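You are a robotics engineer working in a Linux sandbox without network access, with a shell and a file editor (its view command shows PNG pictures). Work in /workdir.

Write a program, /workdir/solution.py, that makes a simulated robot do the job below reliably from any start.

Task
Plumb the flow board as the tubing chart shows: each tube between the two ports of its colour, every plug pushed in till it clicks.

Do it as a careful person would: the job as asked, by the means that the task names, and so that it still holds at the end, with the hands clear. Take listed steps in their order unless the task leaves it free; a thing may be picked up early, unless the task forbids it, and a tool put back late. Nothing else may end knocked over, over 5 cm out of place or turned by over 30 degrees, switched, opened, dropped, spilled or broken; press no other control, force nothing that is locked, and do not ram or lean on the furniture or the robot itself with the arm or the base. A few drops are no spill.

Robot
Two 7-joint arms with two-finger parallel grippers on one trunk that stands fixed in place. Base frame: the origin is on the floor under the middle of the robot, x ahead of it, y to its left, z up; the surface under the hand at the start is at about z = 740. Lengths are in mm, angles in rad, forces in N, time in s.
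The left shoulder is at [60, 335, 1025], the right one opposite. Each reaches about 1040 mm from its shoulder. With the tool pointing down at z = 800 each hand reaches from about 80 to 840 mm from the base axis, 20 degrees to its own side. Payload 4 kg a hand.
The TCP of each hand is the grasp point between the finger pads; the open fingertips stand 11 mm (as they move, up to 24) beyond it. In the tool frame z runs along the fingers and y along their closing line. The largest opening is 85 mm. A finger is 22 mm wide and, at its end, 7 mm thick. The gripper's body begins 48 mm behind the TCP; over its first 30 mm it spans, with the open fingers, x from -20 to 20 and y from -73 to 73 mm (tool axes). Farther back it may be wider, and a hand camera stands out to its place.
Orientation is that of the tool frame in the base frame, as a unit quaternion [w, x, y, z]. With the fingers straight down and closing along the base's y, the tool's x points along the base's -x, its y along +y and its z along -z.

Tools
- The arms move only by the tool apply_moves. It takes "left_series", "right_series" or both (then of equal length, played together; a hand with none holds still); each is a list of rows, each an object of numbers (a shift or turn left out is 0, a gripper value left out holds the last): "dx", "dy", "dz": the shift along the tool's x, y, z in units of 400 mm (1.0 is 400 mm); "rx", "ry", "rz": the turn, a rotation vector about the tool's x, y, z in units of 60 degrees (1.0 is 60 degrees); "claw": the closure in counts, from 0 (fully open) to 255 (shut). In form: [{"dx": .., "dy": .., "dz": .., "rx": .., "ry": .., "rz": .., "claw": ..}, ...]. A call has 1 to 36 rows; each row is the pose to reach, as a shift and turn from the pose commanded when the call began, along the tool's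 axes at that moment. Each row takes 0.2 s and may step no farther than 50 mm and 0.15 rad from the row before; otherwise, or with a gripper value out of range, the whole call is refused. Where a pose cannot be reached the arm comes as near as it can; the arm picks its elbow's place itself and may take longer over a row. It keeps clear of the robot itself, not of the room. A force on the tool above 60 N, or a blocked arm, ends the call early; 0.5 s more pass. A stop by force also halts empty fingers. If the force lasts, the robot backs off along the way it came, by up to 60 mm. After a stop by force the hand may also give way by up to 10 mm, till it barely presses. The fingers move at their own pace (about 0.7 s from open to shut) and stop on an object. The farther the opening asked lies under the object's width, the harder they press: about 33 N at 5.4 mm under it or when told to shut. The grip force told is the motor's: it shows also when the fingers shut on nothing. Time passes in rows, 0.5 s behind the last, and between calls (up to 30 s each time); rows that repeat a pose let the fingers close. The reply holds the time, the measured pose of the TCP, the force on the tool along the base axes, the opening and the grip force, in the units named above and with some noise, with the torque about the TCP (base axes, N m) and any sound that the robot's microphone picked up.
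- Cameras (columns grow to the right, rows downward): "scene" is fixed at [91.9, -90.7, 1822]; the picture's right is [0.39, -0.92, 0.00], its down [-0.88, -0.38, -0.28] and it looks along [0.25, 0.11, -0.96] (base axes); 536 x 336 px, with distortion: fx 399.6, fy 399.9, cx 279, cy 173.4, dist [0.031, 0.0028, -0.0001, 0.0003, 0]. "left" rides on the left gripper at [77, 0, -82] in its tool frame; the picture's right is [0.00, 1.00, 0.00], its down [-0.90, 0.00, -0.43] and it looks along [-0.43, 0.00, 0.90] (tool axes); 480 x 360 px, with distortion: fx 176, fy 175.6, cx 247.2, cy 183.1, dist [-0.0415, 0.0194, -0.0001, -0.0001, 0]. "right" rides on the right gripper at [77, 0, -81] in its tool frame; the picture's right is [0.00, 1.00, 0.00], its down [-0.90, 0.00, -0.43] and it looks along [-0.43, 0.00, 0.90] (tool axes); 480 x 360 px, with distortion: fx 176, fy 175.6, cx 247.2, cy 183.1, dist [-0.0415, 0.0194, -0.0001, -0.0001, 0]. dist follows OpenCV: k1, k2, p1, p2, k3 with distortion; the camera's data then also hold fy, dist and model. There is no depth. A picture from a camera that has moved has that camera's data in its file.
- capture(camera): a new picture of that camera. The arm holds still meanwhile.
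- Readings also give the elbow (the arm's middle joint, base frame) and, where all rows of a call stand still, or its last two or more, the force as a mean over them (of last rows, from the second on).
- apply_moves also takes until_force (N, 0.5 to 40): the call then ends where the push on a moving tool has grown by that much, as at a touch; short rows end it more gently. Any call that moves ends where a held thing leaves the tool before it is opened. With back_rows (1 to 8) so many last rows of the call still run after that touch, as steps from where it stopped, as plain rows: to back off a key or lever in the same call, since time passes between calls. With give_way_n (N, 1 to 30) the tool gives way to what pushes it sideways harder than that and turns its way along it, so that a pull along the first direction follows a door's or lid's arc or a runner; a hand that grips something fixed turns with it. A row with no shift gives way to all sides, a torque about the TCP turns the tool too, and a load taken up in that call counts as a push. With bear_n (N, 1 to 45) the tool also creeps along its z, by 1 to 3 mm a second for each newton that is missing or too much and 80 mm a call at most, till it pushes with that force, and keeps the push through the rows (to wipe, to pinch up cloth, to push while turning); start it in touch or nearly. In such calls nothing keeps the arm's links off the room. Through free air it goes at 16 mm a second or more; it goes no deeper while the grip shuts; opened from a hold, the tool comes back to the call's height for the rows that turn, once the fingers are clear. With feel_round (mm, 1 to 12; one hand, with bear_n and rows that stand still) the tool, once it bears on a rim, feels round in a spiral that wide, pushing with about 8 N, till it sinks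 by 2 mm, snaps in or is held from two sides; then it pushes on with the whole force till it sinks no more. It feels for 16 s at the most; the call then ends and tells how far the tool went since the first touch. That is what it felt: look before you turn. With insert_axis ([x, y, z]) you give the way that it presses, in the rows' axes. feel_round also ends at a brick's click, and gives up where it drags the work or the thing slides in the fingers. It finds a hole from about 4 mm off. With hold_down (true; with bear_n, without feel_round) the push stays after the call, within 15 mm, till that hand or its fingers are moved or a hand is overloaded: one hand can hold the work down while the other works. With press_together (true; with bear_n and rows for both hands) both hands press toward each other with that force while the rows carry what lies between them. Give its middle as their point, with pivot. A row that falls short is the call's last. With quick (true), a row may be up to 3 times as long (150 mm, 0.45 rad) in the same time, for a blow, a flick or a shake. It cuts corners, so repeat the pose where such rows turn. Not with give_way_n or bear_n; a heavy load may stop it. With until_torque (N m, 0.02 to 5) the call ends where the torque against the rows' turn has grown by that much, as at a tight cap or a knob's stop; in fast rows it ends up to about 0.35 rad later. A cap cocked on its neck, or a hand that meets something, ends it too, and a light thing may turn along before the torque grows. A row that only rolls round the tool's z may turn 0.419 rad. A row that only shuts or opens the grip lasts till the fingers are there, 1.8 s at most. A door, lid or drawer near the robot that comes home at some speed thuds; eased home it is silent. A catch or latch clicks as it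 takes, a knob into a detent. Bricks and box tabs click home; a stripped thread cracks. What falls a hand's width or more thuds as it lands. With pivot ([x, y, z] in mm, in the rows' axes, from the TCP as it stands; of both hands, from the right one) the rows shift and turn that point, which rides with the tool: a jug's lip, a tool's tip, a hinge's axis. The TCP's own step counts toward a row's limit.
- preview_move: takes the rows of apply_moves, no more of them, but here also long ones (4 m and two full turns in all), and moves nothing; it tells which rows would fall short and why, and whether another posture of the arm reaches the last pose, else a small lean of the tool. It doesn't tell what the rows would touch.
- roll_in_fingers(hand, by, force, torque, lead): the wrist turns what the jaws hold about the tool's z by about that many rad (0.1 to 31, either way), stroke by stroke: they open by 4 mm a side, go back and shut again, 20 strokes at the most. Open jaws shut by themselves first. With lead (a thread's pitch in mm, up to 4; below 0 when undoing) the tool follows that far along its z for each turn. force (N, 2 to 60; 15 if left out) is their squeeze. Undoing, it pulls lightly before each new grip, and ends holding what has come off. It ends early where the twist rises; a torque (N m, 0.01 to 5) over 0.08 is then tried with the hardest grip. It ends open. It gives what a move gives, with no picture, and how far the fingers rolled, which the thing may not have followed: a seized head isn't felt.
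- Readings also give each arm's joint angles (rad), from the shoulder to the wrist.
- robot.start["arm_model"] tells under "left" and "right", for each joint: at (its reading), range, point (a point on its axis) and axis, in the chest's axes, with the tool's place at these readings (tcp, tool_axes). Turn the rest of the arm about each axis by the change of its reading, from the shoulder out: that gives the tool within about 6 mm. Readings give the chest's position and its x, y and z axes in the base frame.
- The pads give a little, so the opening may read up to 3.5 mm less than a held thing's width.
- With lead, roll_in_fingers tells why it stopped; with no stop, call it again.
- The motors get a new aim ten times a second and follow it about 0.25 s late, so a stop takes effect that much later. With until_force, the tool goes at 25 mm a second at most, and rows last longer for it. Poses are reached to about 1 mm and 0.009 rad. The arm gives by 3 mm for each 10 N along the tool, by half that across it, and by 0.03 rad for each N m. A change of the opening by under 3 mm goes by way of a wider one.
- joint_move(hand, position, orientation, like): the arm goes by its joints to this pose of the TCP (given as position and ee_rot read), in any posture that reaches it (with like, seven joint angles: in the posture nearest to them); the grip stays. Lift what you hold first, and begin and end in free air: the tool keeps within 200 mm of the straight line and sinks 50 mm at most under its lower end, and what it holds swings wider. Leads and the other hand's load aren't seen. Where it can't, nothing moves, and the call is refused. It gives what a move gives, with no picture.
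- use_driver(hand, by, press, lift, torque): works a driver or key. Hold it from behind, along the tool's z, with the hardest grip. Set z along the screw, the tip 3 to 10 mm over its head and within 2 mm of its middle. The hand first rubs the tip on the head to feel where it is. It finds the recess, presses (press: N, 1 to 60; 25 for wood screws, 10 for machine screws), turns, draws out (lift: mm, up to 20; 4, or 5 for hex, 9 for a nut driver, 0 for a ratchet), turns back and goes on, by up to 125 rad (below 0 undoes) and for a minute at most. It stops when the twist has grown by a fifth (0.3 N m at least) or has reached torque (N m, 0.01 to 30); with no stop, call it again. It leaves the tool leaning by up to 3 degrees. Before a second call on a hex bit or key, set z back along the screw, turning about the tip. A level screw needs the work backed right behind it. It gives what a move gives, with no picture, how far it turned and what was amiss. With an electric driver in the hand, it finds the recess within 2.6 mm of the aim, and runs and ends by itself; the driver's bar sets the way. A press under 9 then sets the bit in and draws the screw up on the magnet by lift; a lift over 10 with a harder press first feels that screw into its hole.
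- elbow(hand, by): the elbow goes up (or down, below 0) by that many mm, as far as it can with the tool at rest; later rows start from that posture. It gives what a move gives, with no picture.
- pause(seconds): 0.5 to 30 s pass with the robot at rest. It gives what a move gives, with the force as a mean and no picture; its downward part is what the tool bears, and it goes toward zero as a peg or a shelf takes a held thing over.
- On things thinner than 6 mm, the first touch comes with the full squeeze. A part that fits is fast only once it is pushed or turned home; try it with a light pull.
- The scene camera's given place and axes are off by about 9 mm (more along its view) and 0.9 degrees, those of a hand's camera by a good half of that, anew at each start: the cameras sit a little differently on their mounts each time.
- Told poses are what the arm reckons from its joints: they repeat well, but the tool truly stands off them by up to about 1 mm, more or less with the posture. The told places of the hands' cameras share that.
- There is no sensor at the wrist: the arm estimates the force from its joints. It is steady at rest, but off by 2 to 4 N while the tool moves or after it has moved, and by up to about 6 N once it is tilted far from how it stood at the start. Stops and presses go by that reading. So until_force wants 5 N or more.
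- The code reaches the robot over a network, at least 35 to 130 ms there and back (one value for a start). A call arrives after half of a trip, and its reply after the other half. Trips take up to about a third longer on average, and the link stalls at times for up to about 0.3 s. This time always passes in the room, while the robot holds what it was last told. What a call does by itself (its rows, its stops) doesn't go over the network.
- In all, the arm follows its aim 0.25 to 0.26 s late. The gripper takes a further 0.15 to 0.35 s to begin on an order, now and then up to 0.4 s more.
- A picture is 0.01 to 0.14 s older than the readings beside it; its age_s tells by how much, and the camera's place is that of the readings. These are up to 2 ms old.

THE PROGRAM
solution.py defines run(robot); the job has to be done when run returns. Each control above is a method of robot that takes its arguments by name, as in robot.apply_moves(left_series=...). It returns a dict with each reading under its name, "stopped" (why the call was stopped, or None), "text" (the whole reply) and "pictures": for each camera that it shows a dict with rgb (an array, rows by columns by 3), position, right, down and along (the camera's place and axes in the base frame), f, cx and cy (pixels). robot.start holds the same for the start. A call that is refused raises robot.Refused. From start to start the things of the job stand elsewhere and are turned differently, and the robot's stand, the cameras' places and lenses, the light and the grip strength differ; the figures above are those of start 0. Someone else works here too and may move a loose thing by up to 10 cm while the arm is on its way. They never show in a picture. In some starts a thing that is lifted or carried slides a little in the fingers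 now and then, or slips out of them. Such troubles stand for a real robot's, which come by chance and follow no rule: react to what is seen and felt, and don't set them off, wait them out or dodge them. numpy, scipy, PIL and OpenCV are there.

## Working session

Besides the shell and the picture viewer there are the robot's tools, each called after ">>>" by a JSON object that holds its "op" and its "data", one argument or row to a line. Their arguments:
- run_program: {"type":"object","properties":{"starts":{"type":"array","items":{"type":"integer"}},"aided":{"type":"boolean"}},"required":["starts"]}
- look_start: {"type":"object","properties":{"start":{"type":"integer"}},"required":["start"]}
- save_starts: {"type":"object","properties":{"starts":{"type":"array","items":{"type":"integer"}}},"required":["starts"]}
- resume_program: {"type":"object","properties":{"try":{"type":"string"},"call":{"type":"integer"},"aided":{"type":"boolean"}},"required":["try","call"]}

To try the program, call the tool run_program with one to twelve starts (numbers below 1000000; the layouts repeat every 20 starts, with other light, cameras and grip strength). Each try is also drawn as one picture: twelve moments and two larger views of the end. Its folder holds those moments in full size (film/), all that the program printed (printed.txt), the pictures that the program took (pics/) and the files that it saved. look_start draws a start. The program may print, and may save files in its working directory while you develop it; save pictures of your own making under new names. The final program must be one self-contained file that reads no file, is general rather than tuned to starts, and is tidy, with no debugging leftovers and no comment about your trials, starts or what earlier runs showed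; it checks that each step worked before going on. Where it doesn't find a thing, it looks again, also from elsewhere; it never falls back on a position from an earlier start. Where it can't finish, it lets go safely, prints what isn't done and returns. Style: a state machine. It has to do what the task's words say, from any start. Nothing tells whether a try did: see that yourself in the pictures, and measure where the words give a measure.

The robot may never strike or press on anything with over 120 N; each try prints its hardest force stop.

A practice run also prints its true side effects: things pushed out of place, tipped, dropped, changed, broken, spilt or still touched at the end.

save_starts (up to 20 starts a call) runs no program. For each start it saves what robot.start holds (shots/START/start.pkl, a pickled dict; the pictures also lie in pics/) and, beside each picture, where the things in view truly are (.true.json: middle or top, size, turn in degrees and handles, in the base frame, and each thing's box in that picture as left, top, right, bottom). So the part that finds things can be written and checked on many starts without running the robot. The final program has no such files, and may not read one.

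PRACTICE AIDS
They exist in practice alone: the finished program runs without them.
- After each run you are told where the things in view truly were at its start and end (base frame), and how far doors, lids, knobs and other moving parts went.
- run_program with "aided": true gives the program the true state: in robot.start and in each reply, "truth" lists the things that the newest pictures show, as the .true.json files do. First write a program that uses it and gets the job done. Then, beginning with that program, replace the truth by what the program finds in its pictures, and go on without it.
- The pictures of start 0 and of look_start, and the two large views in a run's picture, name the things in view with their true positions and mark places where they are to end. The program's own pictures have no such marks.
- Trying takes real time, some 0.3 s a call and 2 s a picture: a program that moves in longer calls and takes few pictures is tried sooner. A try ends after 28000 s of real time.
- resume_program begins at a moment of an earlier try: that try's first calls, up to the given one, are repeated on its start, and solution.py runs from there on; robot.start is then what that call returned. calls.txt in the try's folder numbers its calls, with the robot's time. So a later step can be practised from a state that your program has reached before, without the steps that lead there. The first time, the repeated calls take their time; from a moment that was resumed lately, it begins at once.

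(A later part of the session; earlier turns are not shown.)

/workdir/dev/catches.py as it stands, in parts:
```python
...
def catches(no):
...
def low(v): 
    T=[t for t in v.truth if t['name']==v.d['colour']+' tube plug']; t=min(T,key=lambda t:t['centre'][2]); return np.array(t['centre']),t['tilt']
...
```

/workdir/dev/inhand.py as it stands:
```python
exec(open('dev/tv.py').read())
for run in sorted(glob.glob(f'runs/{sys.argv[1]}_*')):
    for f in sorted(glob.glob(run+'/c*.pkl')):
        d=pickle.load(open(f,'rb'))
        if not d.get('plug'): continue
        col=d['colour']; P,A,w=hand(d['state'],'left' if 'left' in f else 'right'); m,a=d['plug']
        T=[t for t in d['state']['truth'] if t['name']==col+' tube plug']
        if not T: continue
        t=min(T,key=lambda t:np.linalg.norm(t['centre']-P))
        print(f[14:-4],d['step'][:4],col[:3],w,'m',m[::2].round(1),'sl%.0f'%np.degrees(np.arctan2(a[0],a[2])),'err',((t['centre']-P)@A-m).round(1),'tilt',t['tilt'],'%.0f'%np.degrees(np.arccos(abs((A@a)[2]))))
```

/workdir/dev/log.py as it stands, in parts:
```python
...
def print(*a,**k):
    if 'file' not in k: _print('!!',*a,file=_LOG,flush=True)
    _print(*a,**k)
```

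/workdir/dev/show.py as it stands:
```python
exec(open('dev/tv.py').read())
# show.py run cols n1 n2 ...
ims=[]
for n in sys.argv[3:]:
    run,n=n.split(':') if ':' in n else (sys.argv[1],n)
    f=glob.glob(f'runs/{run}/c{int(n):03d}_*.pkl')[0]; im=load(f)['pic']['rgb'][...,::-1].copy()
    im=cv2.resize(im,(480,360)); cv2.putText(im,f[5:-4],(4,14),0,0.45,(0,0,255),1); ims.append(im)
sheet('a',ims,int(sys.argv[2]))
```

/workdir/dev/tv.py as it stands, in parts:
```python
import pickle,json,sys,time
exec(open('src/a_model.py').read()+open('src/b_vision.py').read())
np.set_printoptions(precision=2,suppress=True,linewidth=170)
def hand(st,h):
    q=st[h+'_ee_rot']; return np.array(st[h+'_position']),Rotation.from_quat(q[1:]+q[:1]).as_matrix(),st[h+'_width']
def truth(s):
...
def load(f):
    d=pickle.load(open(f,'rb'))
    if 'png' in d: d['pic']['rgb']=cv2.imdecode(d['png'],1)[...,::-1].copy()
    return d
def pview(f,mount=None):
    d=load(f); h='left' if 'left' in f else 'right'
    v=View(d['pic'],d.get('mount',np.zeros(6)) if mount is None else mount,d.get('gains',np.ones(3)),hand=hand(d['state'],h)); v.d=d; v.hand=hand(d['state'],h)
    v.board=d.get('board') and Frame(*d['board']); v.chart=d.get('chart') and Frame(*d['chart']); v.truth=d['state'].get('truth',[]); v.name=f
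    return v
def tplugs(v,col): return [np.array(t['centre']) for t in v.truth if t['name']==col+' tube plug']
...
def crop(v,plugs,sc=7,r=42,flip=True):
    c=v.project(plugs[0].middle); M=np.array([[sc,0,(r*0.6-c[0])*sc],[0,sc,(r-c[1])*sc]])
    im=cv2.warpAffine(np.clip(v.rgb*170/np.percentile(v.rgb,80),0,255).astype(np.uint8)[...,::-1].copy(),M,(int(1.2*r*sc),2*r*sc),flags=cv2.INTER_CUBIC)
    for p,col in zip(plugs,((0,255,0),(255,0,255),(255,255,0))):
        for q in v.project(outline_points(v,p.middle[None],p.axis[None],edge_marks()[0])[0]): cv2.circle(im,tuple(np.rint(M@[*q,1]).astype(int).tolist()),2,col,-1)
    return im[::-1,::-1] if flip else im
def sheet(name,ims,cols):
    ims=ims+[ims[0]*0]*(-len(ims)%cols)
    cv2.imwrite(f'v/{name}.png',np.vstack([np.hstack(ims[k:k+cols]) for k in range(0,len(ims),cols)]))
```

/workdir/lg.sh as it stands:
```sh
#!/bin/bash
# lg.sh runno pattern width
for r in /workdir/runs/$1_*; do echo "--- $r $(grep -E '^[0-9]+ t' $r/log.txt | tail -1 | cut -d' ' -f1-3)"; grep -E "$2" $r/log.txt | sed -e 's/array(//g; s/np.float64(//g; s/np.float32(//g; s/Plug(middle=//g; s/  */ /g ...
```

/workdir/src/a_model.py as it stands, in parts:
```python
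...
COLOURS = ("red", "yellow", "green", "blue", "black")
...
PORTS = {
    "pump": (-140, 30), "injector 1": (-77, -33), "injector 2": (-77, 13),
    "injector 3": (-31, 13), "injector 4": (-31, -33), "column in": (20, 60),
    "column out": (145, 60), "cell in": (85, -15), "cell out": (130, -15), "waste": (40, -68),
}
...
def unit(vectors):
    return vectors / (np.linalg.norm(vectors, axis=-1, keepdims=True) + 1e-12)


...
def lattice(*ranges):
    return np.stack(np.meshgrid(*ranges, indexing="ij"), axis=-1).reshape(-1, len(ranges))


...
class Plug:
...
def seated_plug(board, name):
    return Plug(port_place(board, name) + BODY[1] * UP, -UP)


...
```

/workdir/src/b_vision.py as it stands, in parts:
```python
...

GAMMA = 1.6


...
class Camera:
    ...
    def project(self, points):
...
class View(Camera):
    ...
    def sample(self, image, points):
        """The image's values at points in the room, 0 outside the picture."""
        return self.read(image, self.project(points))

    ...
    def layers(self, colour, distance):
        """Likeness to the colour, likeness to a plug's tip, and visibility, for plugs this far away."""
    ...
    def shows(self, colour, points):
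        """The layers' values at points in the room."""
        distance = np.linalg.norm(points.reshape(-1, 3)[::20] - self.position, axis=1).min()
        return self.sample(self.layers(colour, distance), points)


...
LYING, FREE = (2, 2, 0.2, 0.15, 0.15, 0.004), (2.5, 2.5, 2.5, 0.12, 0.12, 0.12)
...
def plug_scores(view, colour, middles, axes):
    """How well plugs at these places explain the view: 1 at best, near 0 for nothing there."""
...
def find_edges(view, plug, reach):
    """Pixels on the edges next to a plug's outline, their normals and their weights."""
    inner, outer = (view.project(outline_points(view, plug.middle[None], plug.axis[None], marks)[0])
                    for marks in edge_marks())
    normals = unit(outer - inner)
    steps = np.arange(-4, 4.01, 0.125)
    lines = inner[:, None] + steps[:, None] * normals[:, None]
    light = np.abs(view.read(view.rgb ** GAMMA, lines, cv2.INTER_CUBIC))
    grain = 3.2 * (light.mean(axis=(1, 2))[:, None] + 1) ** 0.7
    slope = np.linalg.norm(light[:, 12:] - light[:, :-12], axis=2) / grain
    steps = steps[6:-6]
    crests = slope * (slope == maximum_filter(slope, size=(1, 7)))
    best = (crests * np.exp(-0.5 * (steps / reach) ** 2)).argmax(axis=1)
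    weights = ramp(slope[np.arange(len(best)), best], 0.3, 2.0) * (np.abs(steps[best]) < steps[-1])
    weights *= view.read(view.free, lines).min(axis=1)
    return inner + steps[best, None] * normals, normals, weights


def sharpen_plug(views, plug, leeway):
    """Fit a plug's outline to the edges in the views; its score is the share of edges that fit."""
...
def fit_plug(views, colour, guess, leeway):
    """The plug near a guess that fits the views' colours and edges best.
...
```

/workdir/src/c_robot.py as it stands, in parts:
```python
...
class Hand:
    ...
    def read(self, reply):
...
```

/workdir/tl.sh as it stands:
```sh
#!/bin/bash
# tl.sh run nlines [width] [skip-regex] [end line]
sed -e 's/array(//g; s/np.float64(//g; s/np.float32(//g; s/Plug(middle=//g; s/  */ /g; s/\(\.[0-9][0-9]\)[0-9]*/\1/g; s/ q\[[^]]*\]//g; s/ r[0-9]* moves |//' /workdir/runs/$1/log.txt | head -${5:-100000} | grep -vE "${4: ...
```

View /workdir/v/a.png

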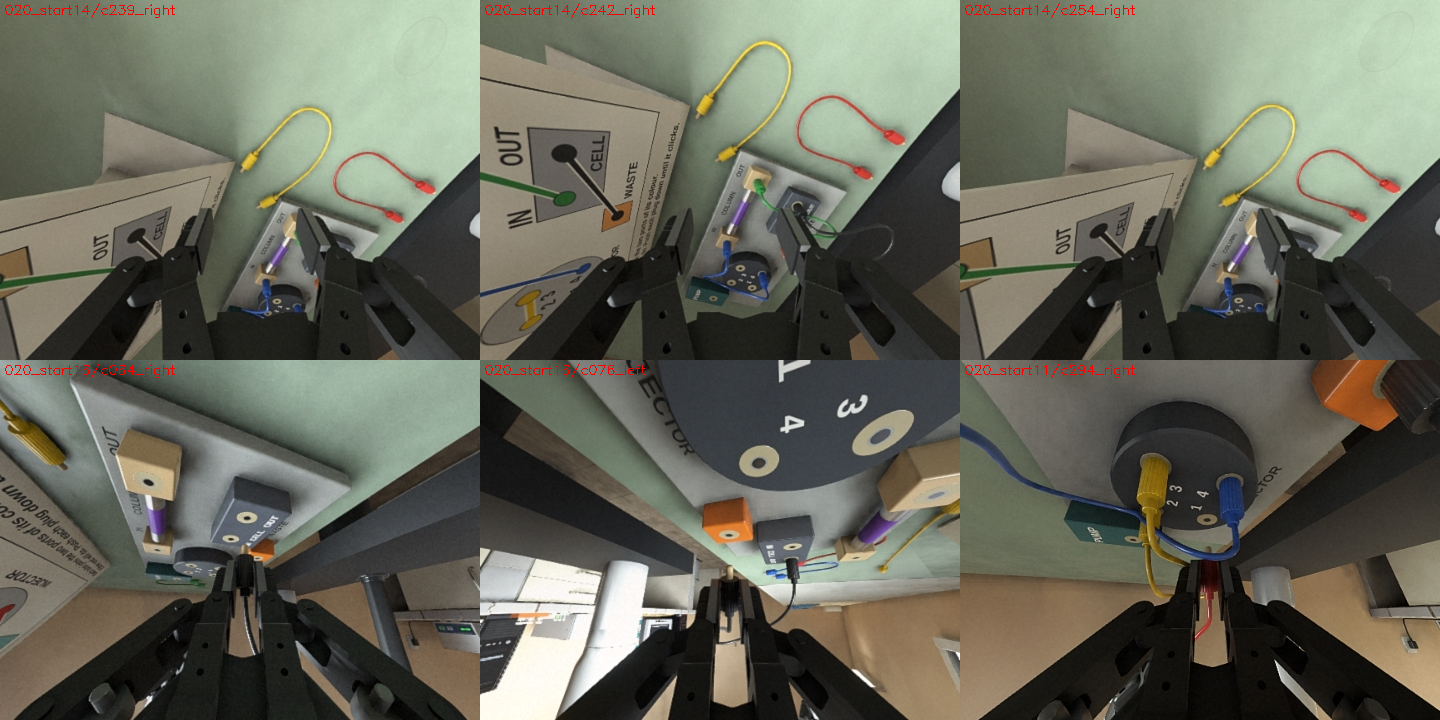

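```bash
cd /workdir && python dev/inhand.py 020 | grep -E "PICK" | awk '{$2="";print}' | cut -c1-100; ./tl.sh 020_start16 70 150 | sed -n '18,26p'; ./tl.sh 020_start8 26 150 | grep -E "#|R \["
```

```text
0/c050_left  bla 13.5 m [-1.6 24.5] sl42 err [-1.2 0.2 -0.7] tilt 47 43
0/c103_left  gre 13.5 m [-1.3 24.6] sl42 err [-1.2 0.2 -0.5] tilt 43 42
0/c157_right  blu 13.5 m [-1.9 25. ] sl42 err [-0.2 0.4 1.3] tilt 42 42
0/c209_right  yel 13.5 m [-1.5 25.5] sl43 err [-0.3 0.1 0.3] tilt 48 43
1/c049_left  bla 13.6 m [-1.9 19.6] sl-89 err [0.2 0.2 1.5] tilt 90 89
1/c118_left  gre 13.6 m [-1.4 25.3] sl44 err [-0.7 1.4 -0.2] tilt 43 44
1/c173_right  blu 13.6 m [-1.2 24.4] sl42 err [-0.9 -0. -1.1] tilt 43 43
11/c049_left  bla 13.7 m [-1. 25.5] sl42 err [-1.3 0. -0. ] tilt 42 42
11/c104_left  gre 13.7 m [-0.8 24.9] sl43 err [-1.3 0.3 -0.2] tilt 42 43
11/c159_right  blu 13.7 m [-1.2 25. ] sl41 err [-0.8 0. -0.3] tilt 43 41
11/c217_right  yel 13.7 m [-1.9 25.3] sl42 err [-0.8 0.6 -0.5] tilt 43 42
11/c277_right  red 13.7 m [-1.4 25.2] sl41 err [-2.3 -0.8 1.3] tilt 56 41
14/c049_left  bla 13.7 m [-0.9 24.6] sl43 err [-0.1 0.4 1.8] tilt 42 43
14/c103_left  gre 13.7 m [-2. 24.7] sl69 err [-0.9 -0.3 -0.2] tilt 42 69
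14/c185_right  blu 13.7 m [-1.8 25.5] sl42 err [ 0.1 -0.1 0.5] tilt 43 43
16/c049_left  bla 13.7 m [-1.6 25.4] sl42 err [ 0.1 -0.5 -3. ] tilt 75 42
4/c049_left  bla 13.6 m [-2. 18.6] sl-90 err [0.7 0. 1.1] tilt 90 89
4/c121_left  gre 13.6 m [-1.1 24.6] sl41 err [-0.3 0.2 0.9] tilt 42 41
4/c177_right  blu 13.6 m [-1.4 25. ] sl42 err [0.4 0.5 0.9] tilt 42 42
5/c051_left  bla 13.7 m [-1.8 18.8] sl-90 err [-0.5 0.9 0.7] tilt 90 89
5/c132_left  gre 13.7 m [-1.6 24.3] sl42 err [-1.1 -0.1 0.5] tilt 42 42
5/c188_right  blu 13.7 m [-1.7 18.4] sl-92 err [-0.1 0. -0.1] tilt 90 88
5/c258_right  yel 14.1 m [-1.9 25.1] sl41 err [ 0.6 -0. 0.5] tilt 42 41
5/c311_right  red 13.7 m [-1.8 25.1] sl41 err [-0.4 -0.2 0.1] tilt 42 41
8/c050_left  bla 13.5 m [-1.6 25.1] sl42 err [-0.8 -0.4 -0.6] tilt 44 42
8/c106_left  gre 13.5 m [-1.6 24.8] sl43 err [-0.4 0.1 0.6] tilt 41 42
8/c161_right  blu 13.5 m [-1.5 18.8] sl-90 err [-1.2 -0. 0.5] tilt 89 90
8/c231_right  yel 13.5 m [-2.2 18.8] sl-90 err [5. 0.1 1.5] tilt 90 90
63 t109.5 L [441.2, -62.1, 898.7] h70 r-0 l43 F[0, 0, 1] w13.7 g32 | R [439.0, -247.7, 847.9] h-70 r0 l40 F[-2, 1, -1] w13.7 g33 
 # 176.0
65 t111.5 R [437.8, -248.5, 826.0] h-70 r0 l40 F[-1, 0, -1] w13.7 g33 {'until_force': 12} 
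66 t112.5 R [437.9, -248.5, 826.0] h-70 r-0 l40 F[-2, 0, -1] w13.7 g33 {'until_force': 12} 
 # above [-0.48 -0.16 3.1 ]
67 t113.5 R [438.4, -248.5, 822.6] h-70 r-0 l40 F[-1, 1, -1] w13.7 g33 
 # press [ 0.02 -0.16 -0.3 ] 0.10 [-1.1 1.3 -1.2]
68 t114.5 R [437.8, -248.3, 820.3] h-70 r-0 l41 F[-4, 2, 1] w13.7 g33 
 # press [-0.64 0.08 -2.59] 1.29 [-3.5 1.5 1.1]
217 t336.5 L [334.0, 296.2, 1069.8] h-0 r-0 l0 F[-1, 2, -1] w30.4 g0 | R [332.4, -284.0, 1069.7] h0 r0 l-1 F[0, -1, 1] w30.4 g0 
218 t337.9 L [332.8, 295.8, 1070.2] h0 r0 l-0 F[-1, 0, -1] w84.8 g0 | R [332.9, -283.4, 1070.3] h-0 r-0 l0 F[0, -2, 0] w84.8 g0 
221 t341.4 R [460.8, -72.4, 917.4] h-70 r0 l0 F[0, -2, -2] w59.5 g0 
223 t341.4 r586 preview_move | R [460.8, -72.4, 917.4] h-70 r0 l0 F[0, -2, -2] w59.5 g0 ['every row is in reach']
224 t346.7 R [461.5, -73.9, 829.8] h92 r0 l0 F[1, -1, -1] w59.5 g0 
225 t347.9 R [463.6, -73.2, 821.6] h106 r-0 l-0 F[0, -2, 1] w59.5 g0 
 # fit [463.15, -77.15, 747.77]), axis=[ 0.3 , -0.95, -0. ]), score=0.52)) (-1, 0, (-2, 0, 19), 0.06)
227 t349.2 R [461.6, -75.1, 801.3] h107 r0 l-0 F[0, -1, 0] w29.6 g0 
228 t351.2 R [462.4, -75.1, 766.5] h107 r-0 l0 F[-1, -4, 1] w29.6 g0 {'until_force': 10} 
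229 t352.6 R [462.3, -75.1, 766.6] h107 r-0 l0 F[0, -3, 1] w13.5 g42 
 # held [-2.2 , 0. , 18.83]), axis=[-1., 0., 0.]), score=0.0) False
230 t356.7 R [448.7, -29.6, 1089.3] h107 r-0 l0 F[1, -2, -1] w13.5 g41 
 # 176.0
232 t360.4 R [385.8, -108.7, 1274.7] h90 r0 l-25 F[0, -2, -2] w13.5 g42 
 # hanging None [385. -50. 975.]
 # hanging None [385. -50. 975.]
 # hanging None [385. -50. 975.]
```

```bash
cd /workdir && ./lg.sh 020 '# (fit|propped)' 120 | grep -E "^---|propped|score=0\.[0-6]"; ./lg.sh 020 '# hanging' 120 | grep -E "score=0\.[0-5]"; ./lg.sh 020 '# now' 220 | grep -o -E "score=[0-9.]*\)\) [0-9.]*$" | sort | head -8; ./tl.sh 020_start14 400 140 'xxx' | grep -B9 "# propped" | head -14
```

```text
--- /workdir/runs/020_start0 261 t404.9 r630
 # fit [273.43, 391.83, 744.15]), axis=[-0.99, 0.11, -0.01]), score=0.66)) (1, -48, (-1.5, 0, 25), 0.3)
--- /workdir/runs/020_start1 187 t297.8 r530
--- /workdir/runs/020_start11 310 t507.5 r847
--- /workdir/runs/020_start14 255 t396.9 r649
 # fit [348.96, 301.74, 746.5 ]), axis=[-0.94, -0.33, -0. ]), score=0.41)) (1, -48, (-1.5, 0, 25), 0.3)
 # propped [348.06, 301.68, 743.44]), axis=[-0.84, -0.3 , 0.46]), score=0.49))
--- /workdir/runs/020_start16 93 t160.1 r289
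 # fit [350.06, 120.46, 747.09]), axis=[-0.83, 0.55, 0.01]), score=0.52)) (1, -48, (-1.5, 0, 25), 0.3)
--- /workdir/runs/020_start4 193 t323.5 r519
 # fit [364.78, 406.66, 747.91]), axis=[-0.98, 0.21, -0. ]), score=0.64)) (1, -48, (-1.5, 0, 25), 0.3)
--- /workdir/runs/020_start5 374 t583.7 r898
 # fit [496.54, 373.24, 747.61]), axis=[-0.87, -0.49, 0. ]), score=0.59)) (1, -48, (-1.5, 0, 25), 0.3)
 # fit [ 646.42, -148.67, 745.63]), axis=[-0.23, 0.97, -0.01]), score=0.68)) (1, -48, (-1.5, 0, 25), 0.3)
--- /workdir/runs/020_start8 250 t380.3 r635
 # fit [314.13, 435.61, 745.07]), axis=[-0.91, 0.41, 0.02]), score=0.60)) (1, -48, (-1.5, 0, 25), 0.3)
 # fit [463.15, -77.15, 747.77]), axis=[ 0.3 , -0.95, -0. ]), score=0.52)) (-1, 0, (-2, 0, 19), 0.06)
 # hanging [383.55, -39.48, 992.9 ]), axis=[ 0.01, -0.02, -1. ]), score=0.59)) [385. -50. 975.]
 # hanging [358.43, -62.04, 988.26]), axis=[ 0.22, -0.55, -0.81]), score=0.22)) [385. -50. 975.]
 # hanging [401.91, 53.85, 966.13]), axis=[-0.05, 0.14, -0.99]), score=0.48)) [408.46 50. 975. ]
 # hanging [423.08, -49.32, 980.13]), axis=[ 0.03, -0.27, -0.96]), score=0.41)) [408.46 -50. 975. ]
score=0.64)) 5.50
score=0.68)) 1.12
score=0.70)) 0.73
score=0.70)) 2.27
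score=0.73)) 1.01
score=0.75)) 0.78
score=0.75)) 2.21
score=0.79)) 4.31
 # choices [328.88, 365. , 747.23]), axis=[-0.94, -0.35, 0. ]), score=0.35)) 0.34 [16, 16, 16, 16, 16]
94 t147.6 L [349.7, 303.8, 916.3] h70 r0 l0 F[0, 0, 0] w60.5 g0 
95 t147.6 r252 capture c095_left
 # choices [348.32, 302.59, 746.93]), axis=[-0.9 , -0.43, -0.01]), score=0.29)) 0.29 [16, 16, 16, 16, 16]
 # choices [327.54, 365.34, 746.66]), axis=[-0.92, -0.39, -0. ]), score=0.26)) 0.25 [0, 16, 16, 16, 16]
96 t147.6 r253 preview_move | L [349.7, 303.8, 916.3] h70 r0 l0 F[0, 0, 0] w60.5 g0 ['every row is in reach']
97 t153.3 L [365.3, 309.5, 819.9] h205 r0 l-48 F[2, 0, 2] w60.5 g0 
98 t153.3 r259 capture c098_left
 # fit [348.96, 301.74, 746.5 ]), axis=[-0.94, -0.33, -0. ]), score=0.41)) (1, -48, (-1.5, 0, 25), 0.3)
 # propped [348.06, 301.68, 743.44]), axis=[-0.84, -0.3 , 0.46]), score=0.49))
```

```bash
cd /workdir && cat > /tmp/t.py <<'E'
exec(open('dev/tv.py').read())
ims=[]
for f,m,a in (('020_start14/c095_left',[348.5,302,747],[-.96,-.28,0]),('020_start14/c098_left',[348.5,302,747],[-.96,-.28,0]),('020_start8/c222_right',[461,-72,747],[-.16,.98,0]),('020_start8/c226_right',[461,-72,747],[-.16,.98,0])):
    v=pview('runs/'+f+'.pkl'); col=v.d['colour']; g=Plug(np.array(m,float),unit(np.array(a)))
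    p=fit_plug([v],col,g,LYING); q=sharpen_plug([v],g,LYING); r=fit_plug([v],col,Plug(g.middle,-g.axis),LYING); print(p,q,r.score,plug_scores(v,col,g.middle[None],g.axis[None]),v.d['gains'])
    ims.append(crop(v,[p,q],sc=6,r=36))
    L=v.layers(col,200); v.rgb=np.dstack([L[...,1],L[...,0],L[...,0]*0])*200+30; im=crop(v,[p],sc=6,r=36)
    c=v.project(p.middle); M=np.array([[6,0,(36*0.6-c[0])*6],[0,6,(36-c[1])*6]]); ims.append(cv2.warpAffine(v.rgb.astype(np.uint8)[...,::-1].copy(),M,im.shape[1::-1])[::-1,::-1])
    v=pview('runs/'+f+'.pkl'); print(cv2.cvtColor(v.sample(v.rgb,np.array([[g.middle,g.middle+[8,-28,-7],g.middle+[-8,28,-7]]])),cv2.COLOR_RGB2HSV).round(2).tolist())
sheet('a',ims,4)
E
python /tmp/t.py | sed -e 's/array(//g; s/np.float64(//g; s/\(\.[0-9][0-9]\)[0-9]*/\1/g'
```

```text
Plug(middle=[348.16, 302.51, 746.61]), axis=[-0.9 , -0.43,  0.  ]), score=0.27)) Plug(middle=[348.74, 302.06, 747.  ]), axis=[-0.92, -0.39,  0.  ]), score=0.54)) 0.19 [0.8] [1.03 0.98 0.99]
[[[120.91, 0.46, 102.51], [90.58, 0.11, 122.95], [90.16, 0.12, 124.25]]]
Plug(middle=[349.02, 301.68, 746.95]), axis=[-0.95, -0.31,  0.  ]), score=0.60)) Plug(middle=[349.02, 301.64, 746.99]), axis=[-0.95, -0.31,  0.  ]), score=0.73)) 0.29 [0.95] [1.03 0.98 0.99]
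[[[118.09, 0.44, 100.73], [87.06, 0.12, 118.81], [82.58, 0.14, 109.01]]]
Plug(middle=[462.35, -72.92, 746.3 ]), axis=[-0.26,  0.96, -0.01]), score=0.81)) Plug(middle=[462.4 , -73.1 , 746.95]), axis=[-0.26,  0.96, -0.  ]), score=0.95)) 0.58 [0.71] [0.96 0.98 1.06]
[[[45.61, 0.80, 174.63], [44.63, 0.44, 150.63], [137.13, 0.09, 105.04]]]
Plug(middle=[462.45, -75.91, 746.17]), axis=[-0.28,  0.96, -0.01]), score=0.72)) Plug(middle=[461.98, -74.12, 746.86]), axis=[-0.27,  0.96,  0.  ]), score=0.95)) 0.58 [0.72] [0.96 0.98 1.06]
[[[43.65, 0.68, 151.75], [43.33, 0.56, 140.11], [123.84, 0.07, 88.51]]]
```

View /workdir/v/a.png

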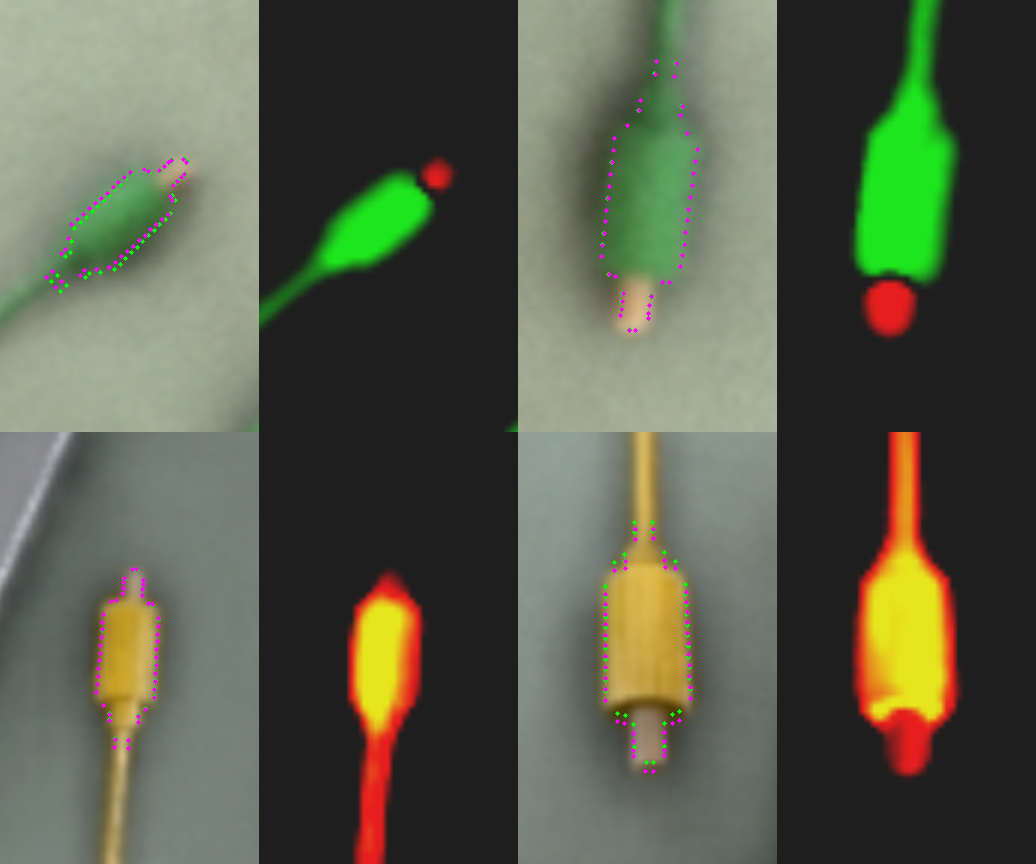

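```bash
cd /workdir && python - <<'E'
s=open('src/b_vision.py').read()
s=s.replace('''    grain = 3.2 * (light.mean(axis=(1, 2))[:, None] + 1) ** 0.7
''','''    grain = GR * (light.mean(axis=(1, 2))[:, None] + 1) ** 0.7
    light += VIVID * (light - light.mean(axis=2, keepdims=True))
''').replace("GAMMA = 1.6\n","GAMMA, VIVID, GR = 1.6, 1.0, 3.2\n")
open('src/b_vision.py','w').write(s)
E
cat > dev/picks.py <<'E'
exec(open('dev/tv.py').read())
import re
def picks(no):
  for run in sorted(glob.glob(f'runs/{no}_*')):
    caps=[]
    for l in open(run+'/log.txt'):
        m=re.search(r'capture (c\d+_\w+)',l)
        if m: caps.append(m.group(1))
        if l.startswith('   # fit'):
            nums=[np.array(eval(x)) for x in re.findall(r'array\((\[.*?\])\)',l)]
            yield [f'{run}/{c}.pkl' for c in caps[-2:]],Plug(nums[0],unit(nums[1]*[1,1,0]))
E
cat > /tmp/t.py <<'E'
exec(open('dev/picks.py').read()); sys.argv=sys.argv[:1]; exec(open('dev/catches.py').read())
P=[([pview(f) for f in fs],p) for no in('019','020') for fs,p in picks(no)]
H=[([pview(f) for f in fs[:2]],Plug(n[0],n[1])) for run,fs,n,held in catches('020')]
for VIVID,GR in ((0,3.2),(0,2.2),(1,3.2),(2,3.2),(3,4)):
    S={c:[] for c in COLOURS}; S1={c:[] for c in COLOURS}; E=[];R=[]
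    for vs,p in P:
        c=vs[0].d['colour']; g=Plug(np.r_[p.middle[:2],vs[0].board.origin[2]+7],p.axis)
        q,r=sorted((fit_plug(vs,c,Plug(g.middle,s*g.axis),LYING) for s in(1,-1)),key=lambda p:-p.score); S[c].append(q.score); R.append(r.score/q.score)
        S1[c].append(fit_plug(vs[:1],c,Plug(g.middle,q.axis),LYING).score)
        t=min(tplugs(vs[1],c),key=q.distance); E.append(q.middle-t)
    print(VIVID,GR,{c[:3]:'%.2f/%.2f %.2f'%(min(S[c]),np.mean(S[c]),min(S1[c])) for c in S},'rev %.2f'%max(R),np.std(E,axis=0))
    S=[];E=[]
    for vs,p in H:
        q=fit_plug(vs,vs[0].d['colour'],p,FREE); t,tilt=low(vs[1]); S.append(q.score); E.append([*(q.middle-t),np.degrees(np.arccos(-q.axis[2]))-tilt])
    print('    hang',np.sort(S)[:4],np.mean(S).round(2),np.std(E,axis=0))
E
python /tmp/t.py
```

```text
0 3.2 {'red': '0.94/0.95 0.93', 'yel': '0.67/0.76 0.72', 'gre': '0.41/0.66 0.29', 'blu': '0.75/0.86 0.79', 'bla': '0.12/0.70 0.15'} rev 0.82 [11.66 20.07  1.41]
    hang [0.46 0.46 0.57 0.58] 0.73 [0.83 0.87 0.44 1.11]
0 2.2 {'red': '0.94/0.95 0.95', 'yel': '0.71/0.77 0.72', 'gre': '0.56/0.73 0.42', 'blu': '0.71/0.87 0.79', 'bla': '0.16/0.71 0.20'} rev 0.80 [11.7  20.06  1.36]
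    hang [0.53 0.55 0.59 0.6 ] 0.74 [0.83 0.87 0.44 1.18]
1 3.2 {'red': '0.94/0.97 0.92', 'yel': '0.72/0.78 0.76', 'gre': '0.60/0.77 0.60', 'blu': '0.76/0.88 0.72', 'bla': '0.14/0.72 0.17'} rev 0.83 [11.68 20.07  1.45]
    hang [0.6  0.61 0.63 0.63] 0.77 [0.82 0.91 0.44 1.03]
2 3.2 {'red': '0.88/0.95 0.88', 'yel': '0.69/0.76 0.72', 'gre': '0.57/0.81 0.62', 'blu': '0.71/0.87 0.68', 'bla': '0.13/0.74 0.15'} rev 0.87 [11.66 20.08  1.47]
    hang [0.62 0.62 0.63 0.65] 0.79 [0.81 0.88 0.44 0.95]
3 4 {'red': '0.92/0.97 0.81', 'yel': '0.76/0.79 0.72', 'gre': '0.67/0.84 0.62', 'blu': '0.75/0.89 0.65', 'bla': '0.09/0.74 0.12'} rev 0.78 [11.7  20.06  1.64]
    hang [0.62 0.65 0.65 0.65] 0.8 [0.82 0.91 0.44 1.03]
```

```bash
cd /workdir && python - <<'E'
def sub(f,a,b):
    s=open(f).read(); assert s.count(a)==1,(f,a,s.count(a)); open(f,'w').write(s.replace(a,b))
B='src/b_vision.py'
sub(B,"GAMMA, VIVID, GR = 1.6, 1.0, 3.2\n","GAMMA = 1.6\n")
sub(B,"grain = GR *","grain = 3.0 *")
sub(B,"light += VIVID * (light - light.mean(axis=2, keepdims=True))","light += 1.2 * (light - light.mean(axis=2, keepdims=True))  # colour counts more than shade")
E
cat > dev/seated.py <<'E'
exec(open('dev/tv.py').read())
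ROUTES={'red': ['pump', 'injector 1'], 'yellow': ['injector 2', 'injector 3'], 'green': ['column out', 'cell in'], 'blue': ['injector 4', 'column in'], 'black': ['cell out', 'waste']}
for run in sys.argv[1:]:
  for f in sorted(glob.glob(f'runs/{run}/c*.pkl')):
    if pickle.load(open(f,'rb')).get('step')!='CHECK': continue
    v=pview(f); out=[]
    for c,ns in ROUTES.items():
        for n in ns:
            g=seated_plug(v.board,n); p=fit_plug([v],c,g,(0.4,0.4,2,0.01,0.01,0.01)); out.append('%.2f/%+.1f'%(p.score,p.middle[2]-g.middle[2]))
    print(f[-14:-4],*out)
E
python dev/seated.py 020_start5; python dev/show.py 020_start5 4 $(grep -A100 "== CHECK" runs/020_start5/log.txt | grep -o "c[0-9]*_" | tr -d 'c_')
```

```text
/c358_left 0.54/-0.1 0.45/-3.0 0.28/-1.8 0.52/-0.8 0.54/+0.3 0.47/+1.3 0.44/-2.6 0.61/-0.4 0.49/+0.5 0.52/-0.7
/c360_left 0.49/-5.0 0.48/-0.8 0.66/-0.9 0.39/-0.5 0.61/-0.5 0.42/+1.6 0.40/-1.0 0.54/-2.0 0.54/+1.1 0.53/-2.5
/c362_left 0.58/-4.0 0.33/+0.9 0.55/+0.3 0.33/-1.5 0.48/-0.1 0.40/+2.1 0.54/-0.4 0.40/-0.4 0.48/+0.5 0.50/-0.7
/c364_left 0.00/+13.8 0.61/-23.5 0.41/-2.8 0.47/-4.0 0.56/-1.0 0.69/+0.2 0.43/-0.2 0.43/-1.6 0.64/+0.9 0.36/-0.6
c367_right 0.59/-3.2 0.57/-0.3 0.66/+2.0 0.39/-4.8 0.52/-2.0 0.53/-4.8 0.47/+3.5 0.49/-3.4 0.52/-6.7 0.42/-1.3
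c369_right 0.50/+2.1 0.41/+2.5 0.22/-1.4 0.67/+0.0 0.50/-0.5 0.44/+0.1 0.79/+2.1 0.56/+0.8 0.46/-0.6 0.46/+0.2
c371_right 0.39/+2.6 0.48/+3.1 0.42/+3.9 0.55/+0.6 0.44/-3.1 0.47/+1.8 0.73/+2.1 0.50/+0.2 0.51/-3.5 0.49/+0.2
c373_right 0.36/+2.1 0.76/+1.0 0.41/-1.3 0.71/-2.2 0.30/-12.4 0.45/-6.8 0.65/+1.1 0.44/-8.4 0.09/+1.6 0.52/-0.4
```

View /workdir/v/a.png

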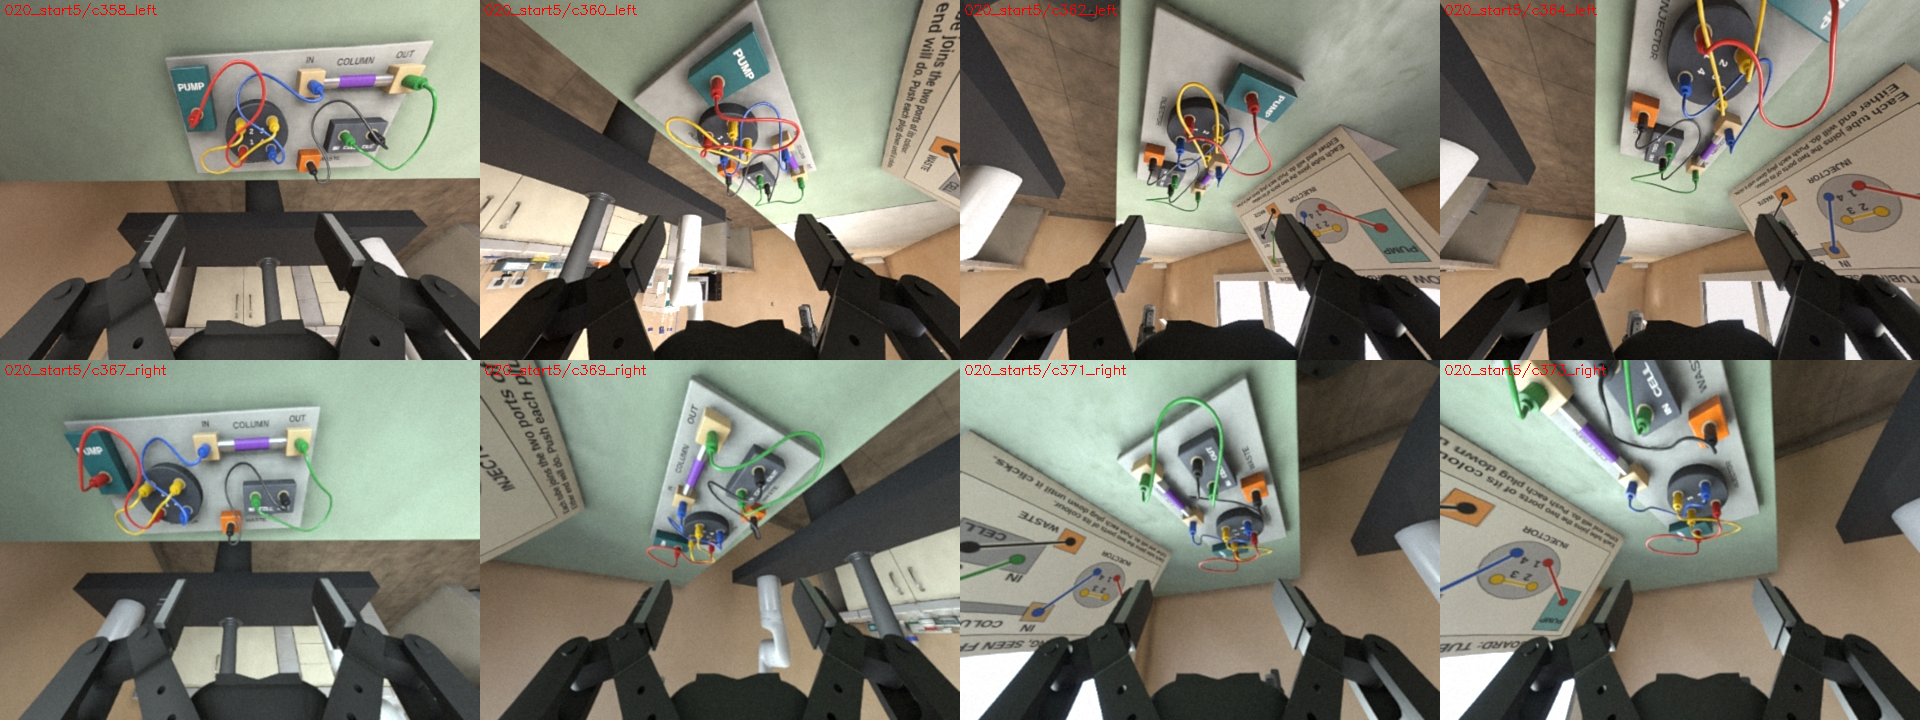

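```bash
cd /workdir && grep -h -o "heard: [a-z, ]*" runs/019_*/log.txt runs/020_*/log.txt | sort | uniq -c; cat > dev/seated.py <<'E'
exec(open('dev/tv.py').read())
ROUTES={'black': ['cell out', 'waste'],'green': ['column out', 'cell in'],'blue': ['injector 4', 'column in'],'yellow': ['injector 2', 'injector 3'],'red': ['pump', 'injector 1']}
order=list(ROUTES); S={}
for f in sorted(glob.glob(f'runs/{sys.argv[1]}_*/c*.pkl')):
    d=pickle.load(open(f,'rb')); h='left' if 'left' in f else 'right'
    if d.get('step') not in('PICK_UP','CHECK') or 'scene' in f or abs(d['state'][h+'_position'][2]-1070)>4 or d.get('plug'): continue
    v=pview(f)
    for c,ns in ROUTES.items():
        for n in ns:
            g=seated_plug(v.board,n); there=d['step']=='CHECK' or order.index(c)<order.index(d['colour'])
            S.setdefault((n,there),[]).append((plug_scores(v,c,g.middle[None],g.axis[None])[0],v.shows(c,g.middle+lattice([-3,3],[-3,3],[-5,0,5]))[:,0].mean()))
for n in PORTS: print(n.ljust(11),*[(t,np.percentile(np.array(S[n,t]),[0,50,100],axis=0).T.round(2).tolist()) for t in(True,False) if (n,t) in S])
E
python dev/seated.py 020
```

```text
     67 heard: snap
pump        (False, [[-0.28, 0.0, 0.0], [0.0, 0.0, 0.0]])
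injector 1  (False, [[0.0, 0.0, 0.0], [0.0, 0.0, 0.0]])
injector 2  (True, [[0.42, 0.63, 0.77], [0.54, 0.99, 1.0]]) (False, [[0.0, 0.0, 0.0], [0.0, 0.0, 0.01]])
injector 3  (True, [[0.57, 0.72, 0.81], [0.75, 1.0, 1.0]]) (False, [[0.0, 0.0, 0.0], [0.0, 0.0, 0.01]])
injector 4  (True, [[0.31, 0.54, 0.66], [0.92, 0.99, 1.0]]) (False, [[0.0, 0.0, 0.0], [0.0, 0.0, 0.0]])
column in   (True, [[0.35, 0.55, 0.66], [0.77, 0.93, 1.0]]) (False, [[0.0, 0.0, 0.0], [0.0, 0.0, 0.0]])
column out  (True, [[-0.23, 0.46, 0.6], [0.03, 0.95, 1.0]]) (False, [[-0.23, -0.08, 0.0], [0.0, 0.0, 0.0]])
cell in     (True, [[0.25, 0.56, 0.69], [0.34, 0.97, 1.0]]) (False, [[0.0, 0.0, 0.0], [0.0, 0.0, 0.0]])
cell out    (True, [[-0.21, 0.41, 0.77], [0.2, 0.94, 1.0]]) (False, [[-0.19, -0.06, -0.02], [0.04, 0.15, 0.27]])
waste       (True, [[0.23, 0.47, 0.64], [0.3, 0.58, 0.84]]) (False, [[-0.13, -0.03, 0.01], [0.0, 0.04, 0.12]])
```

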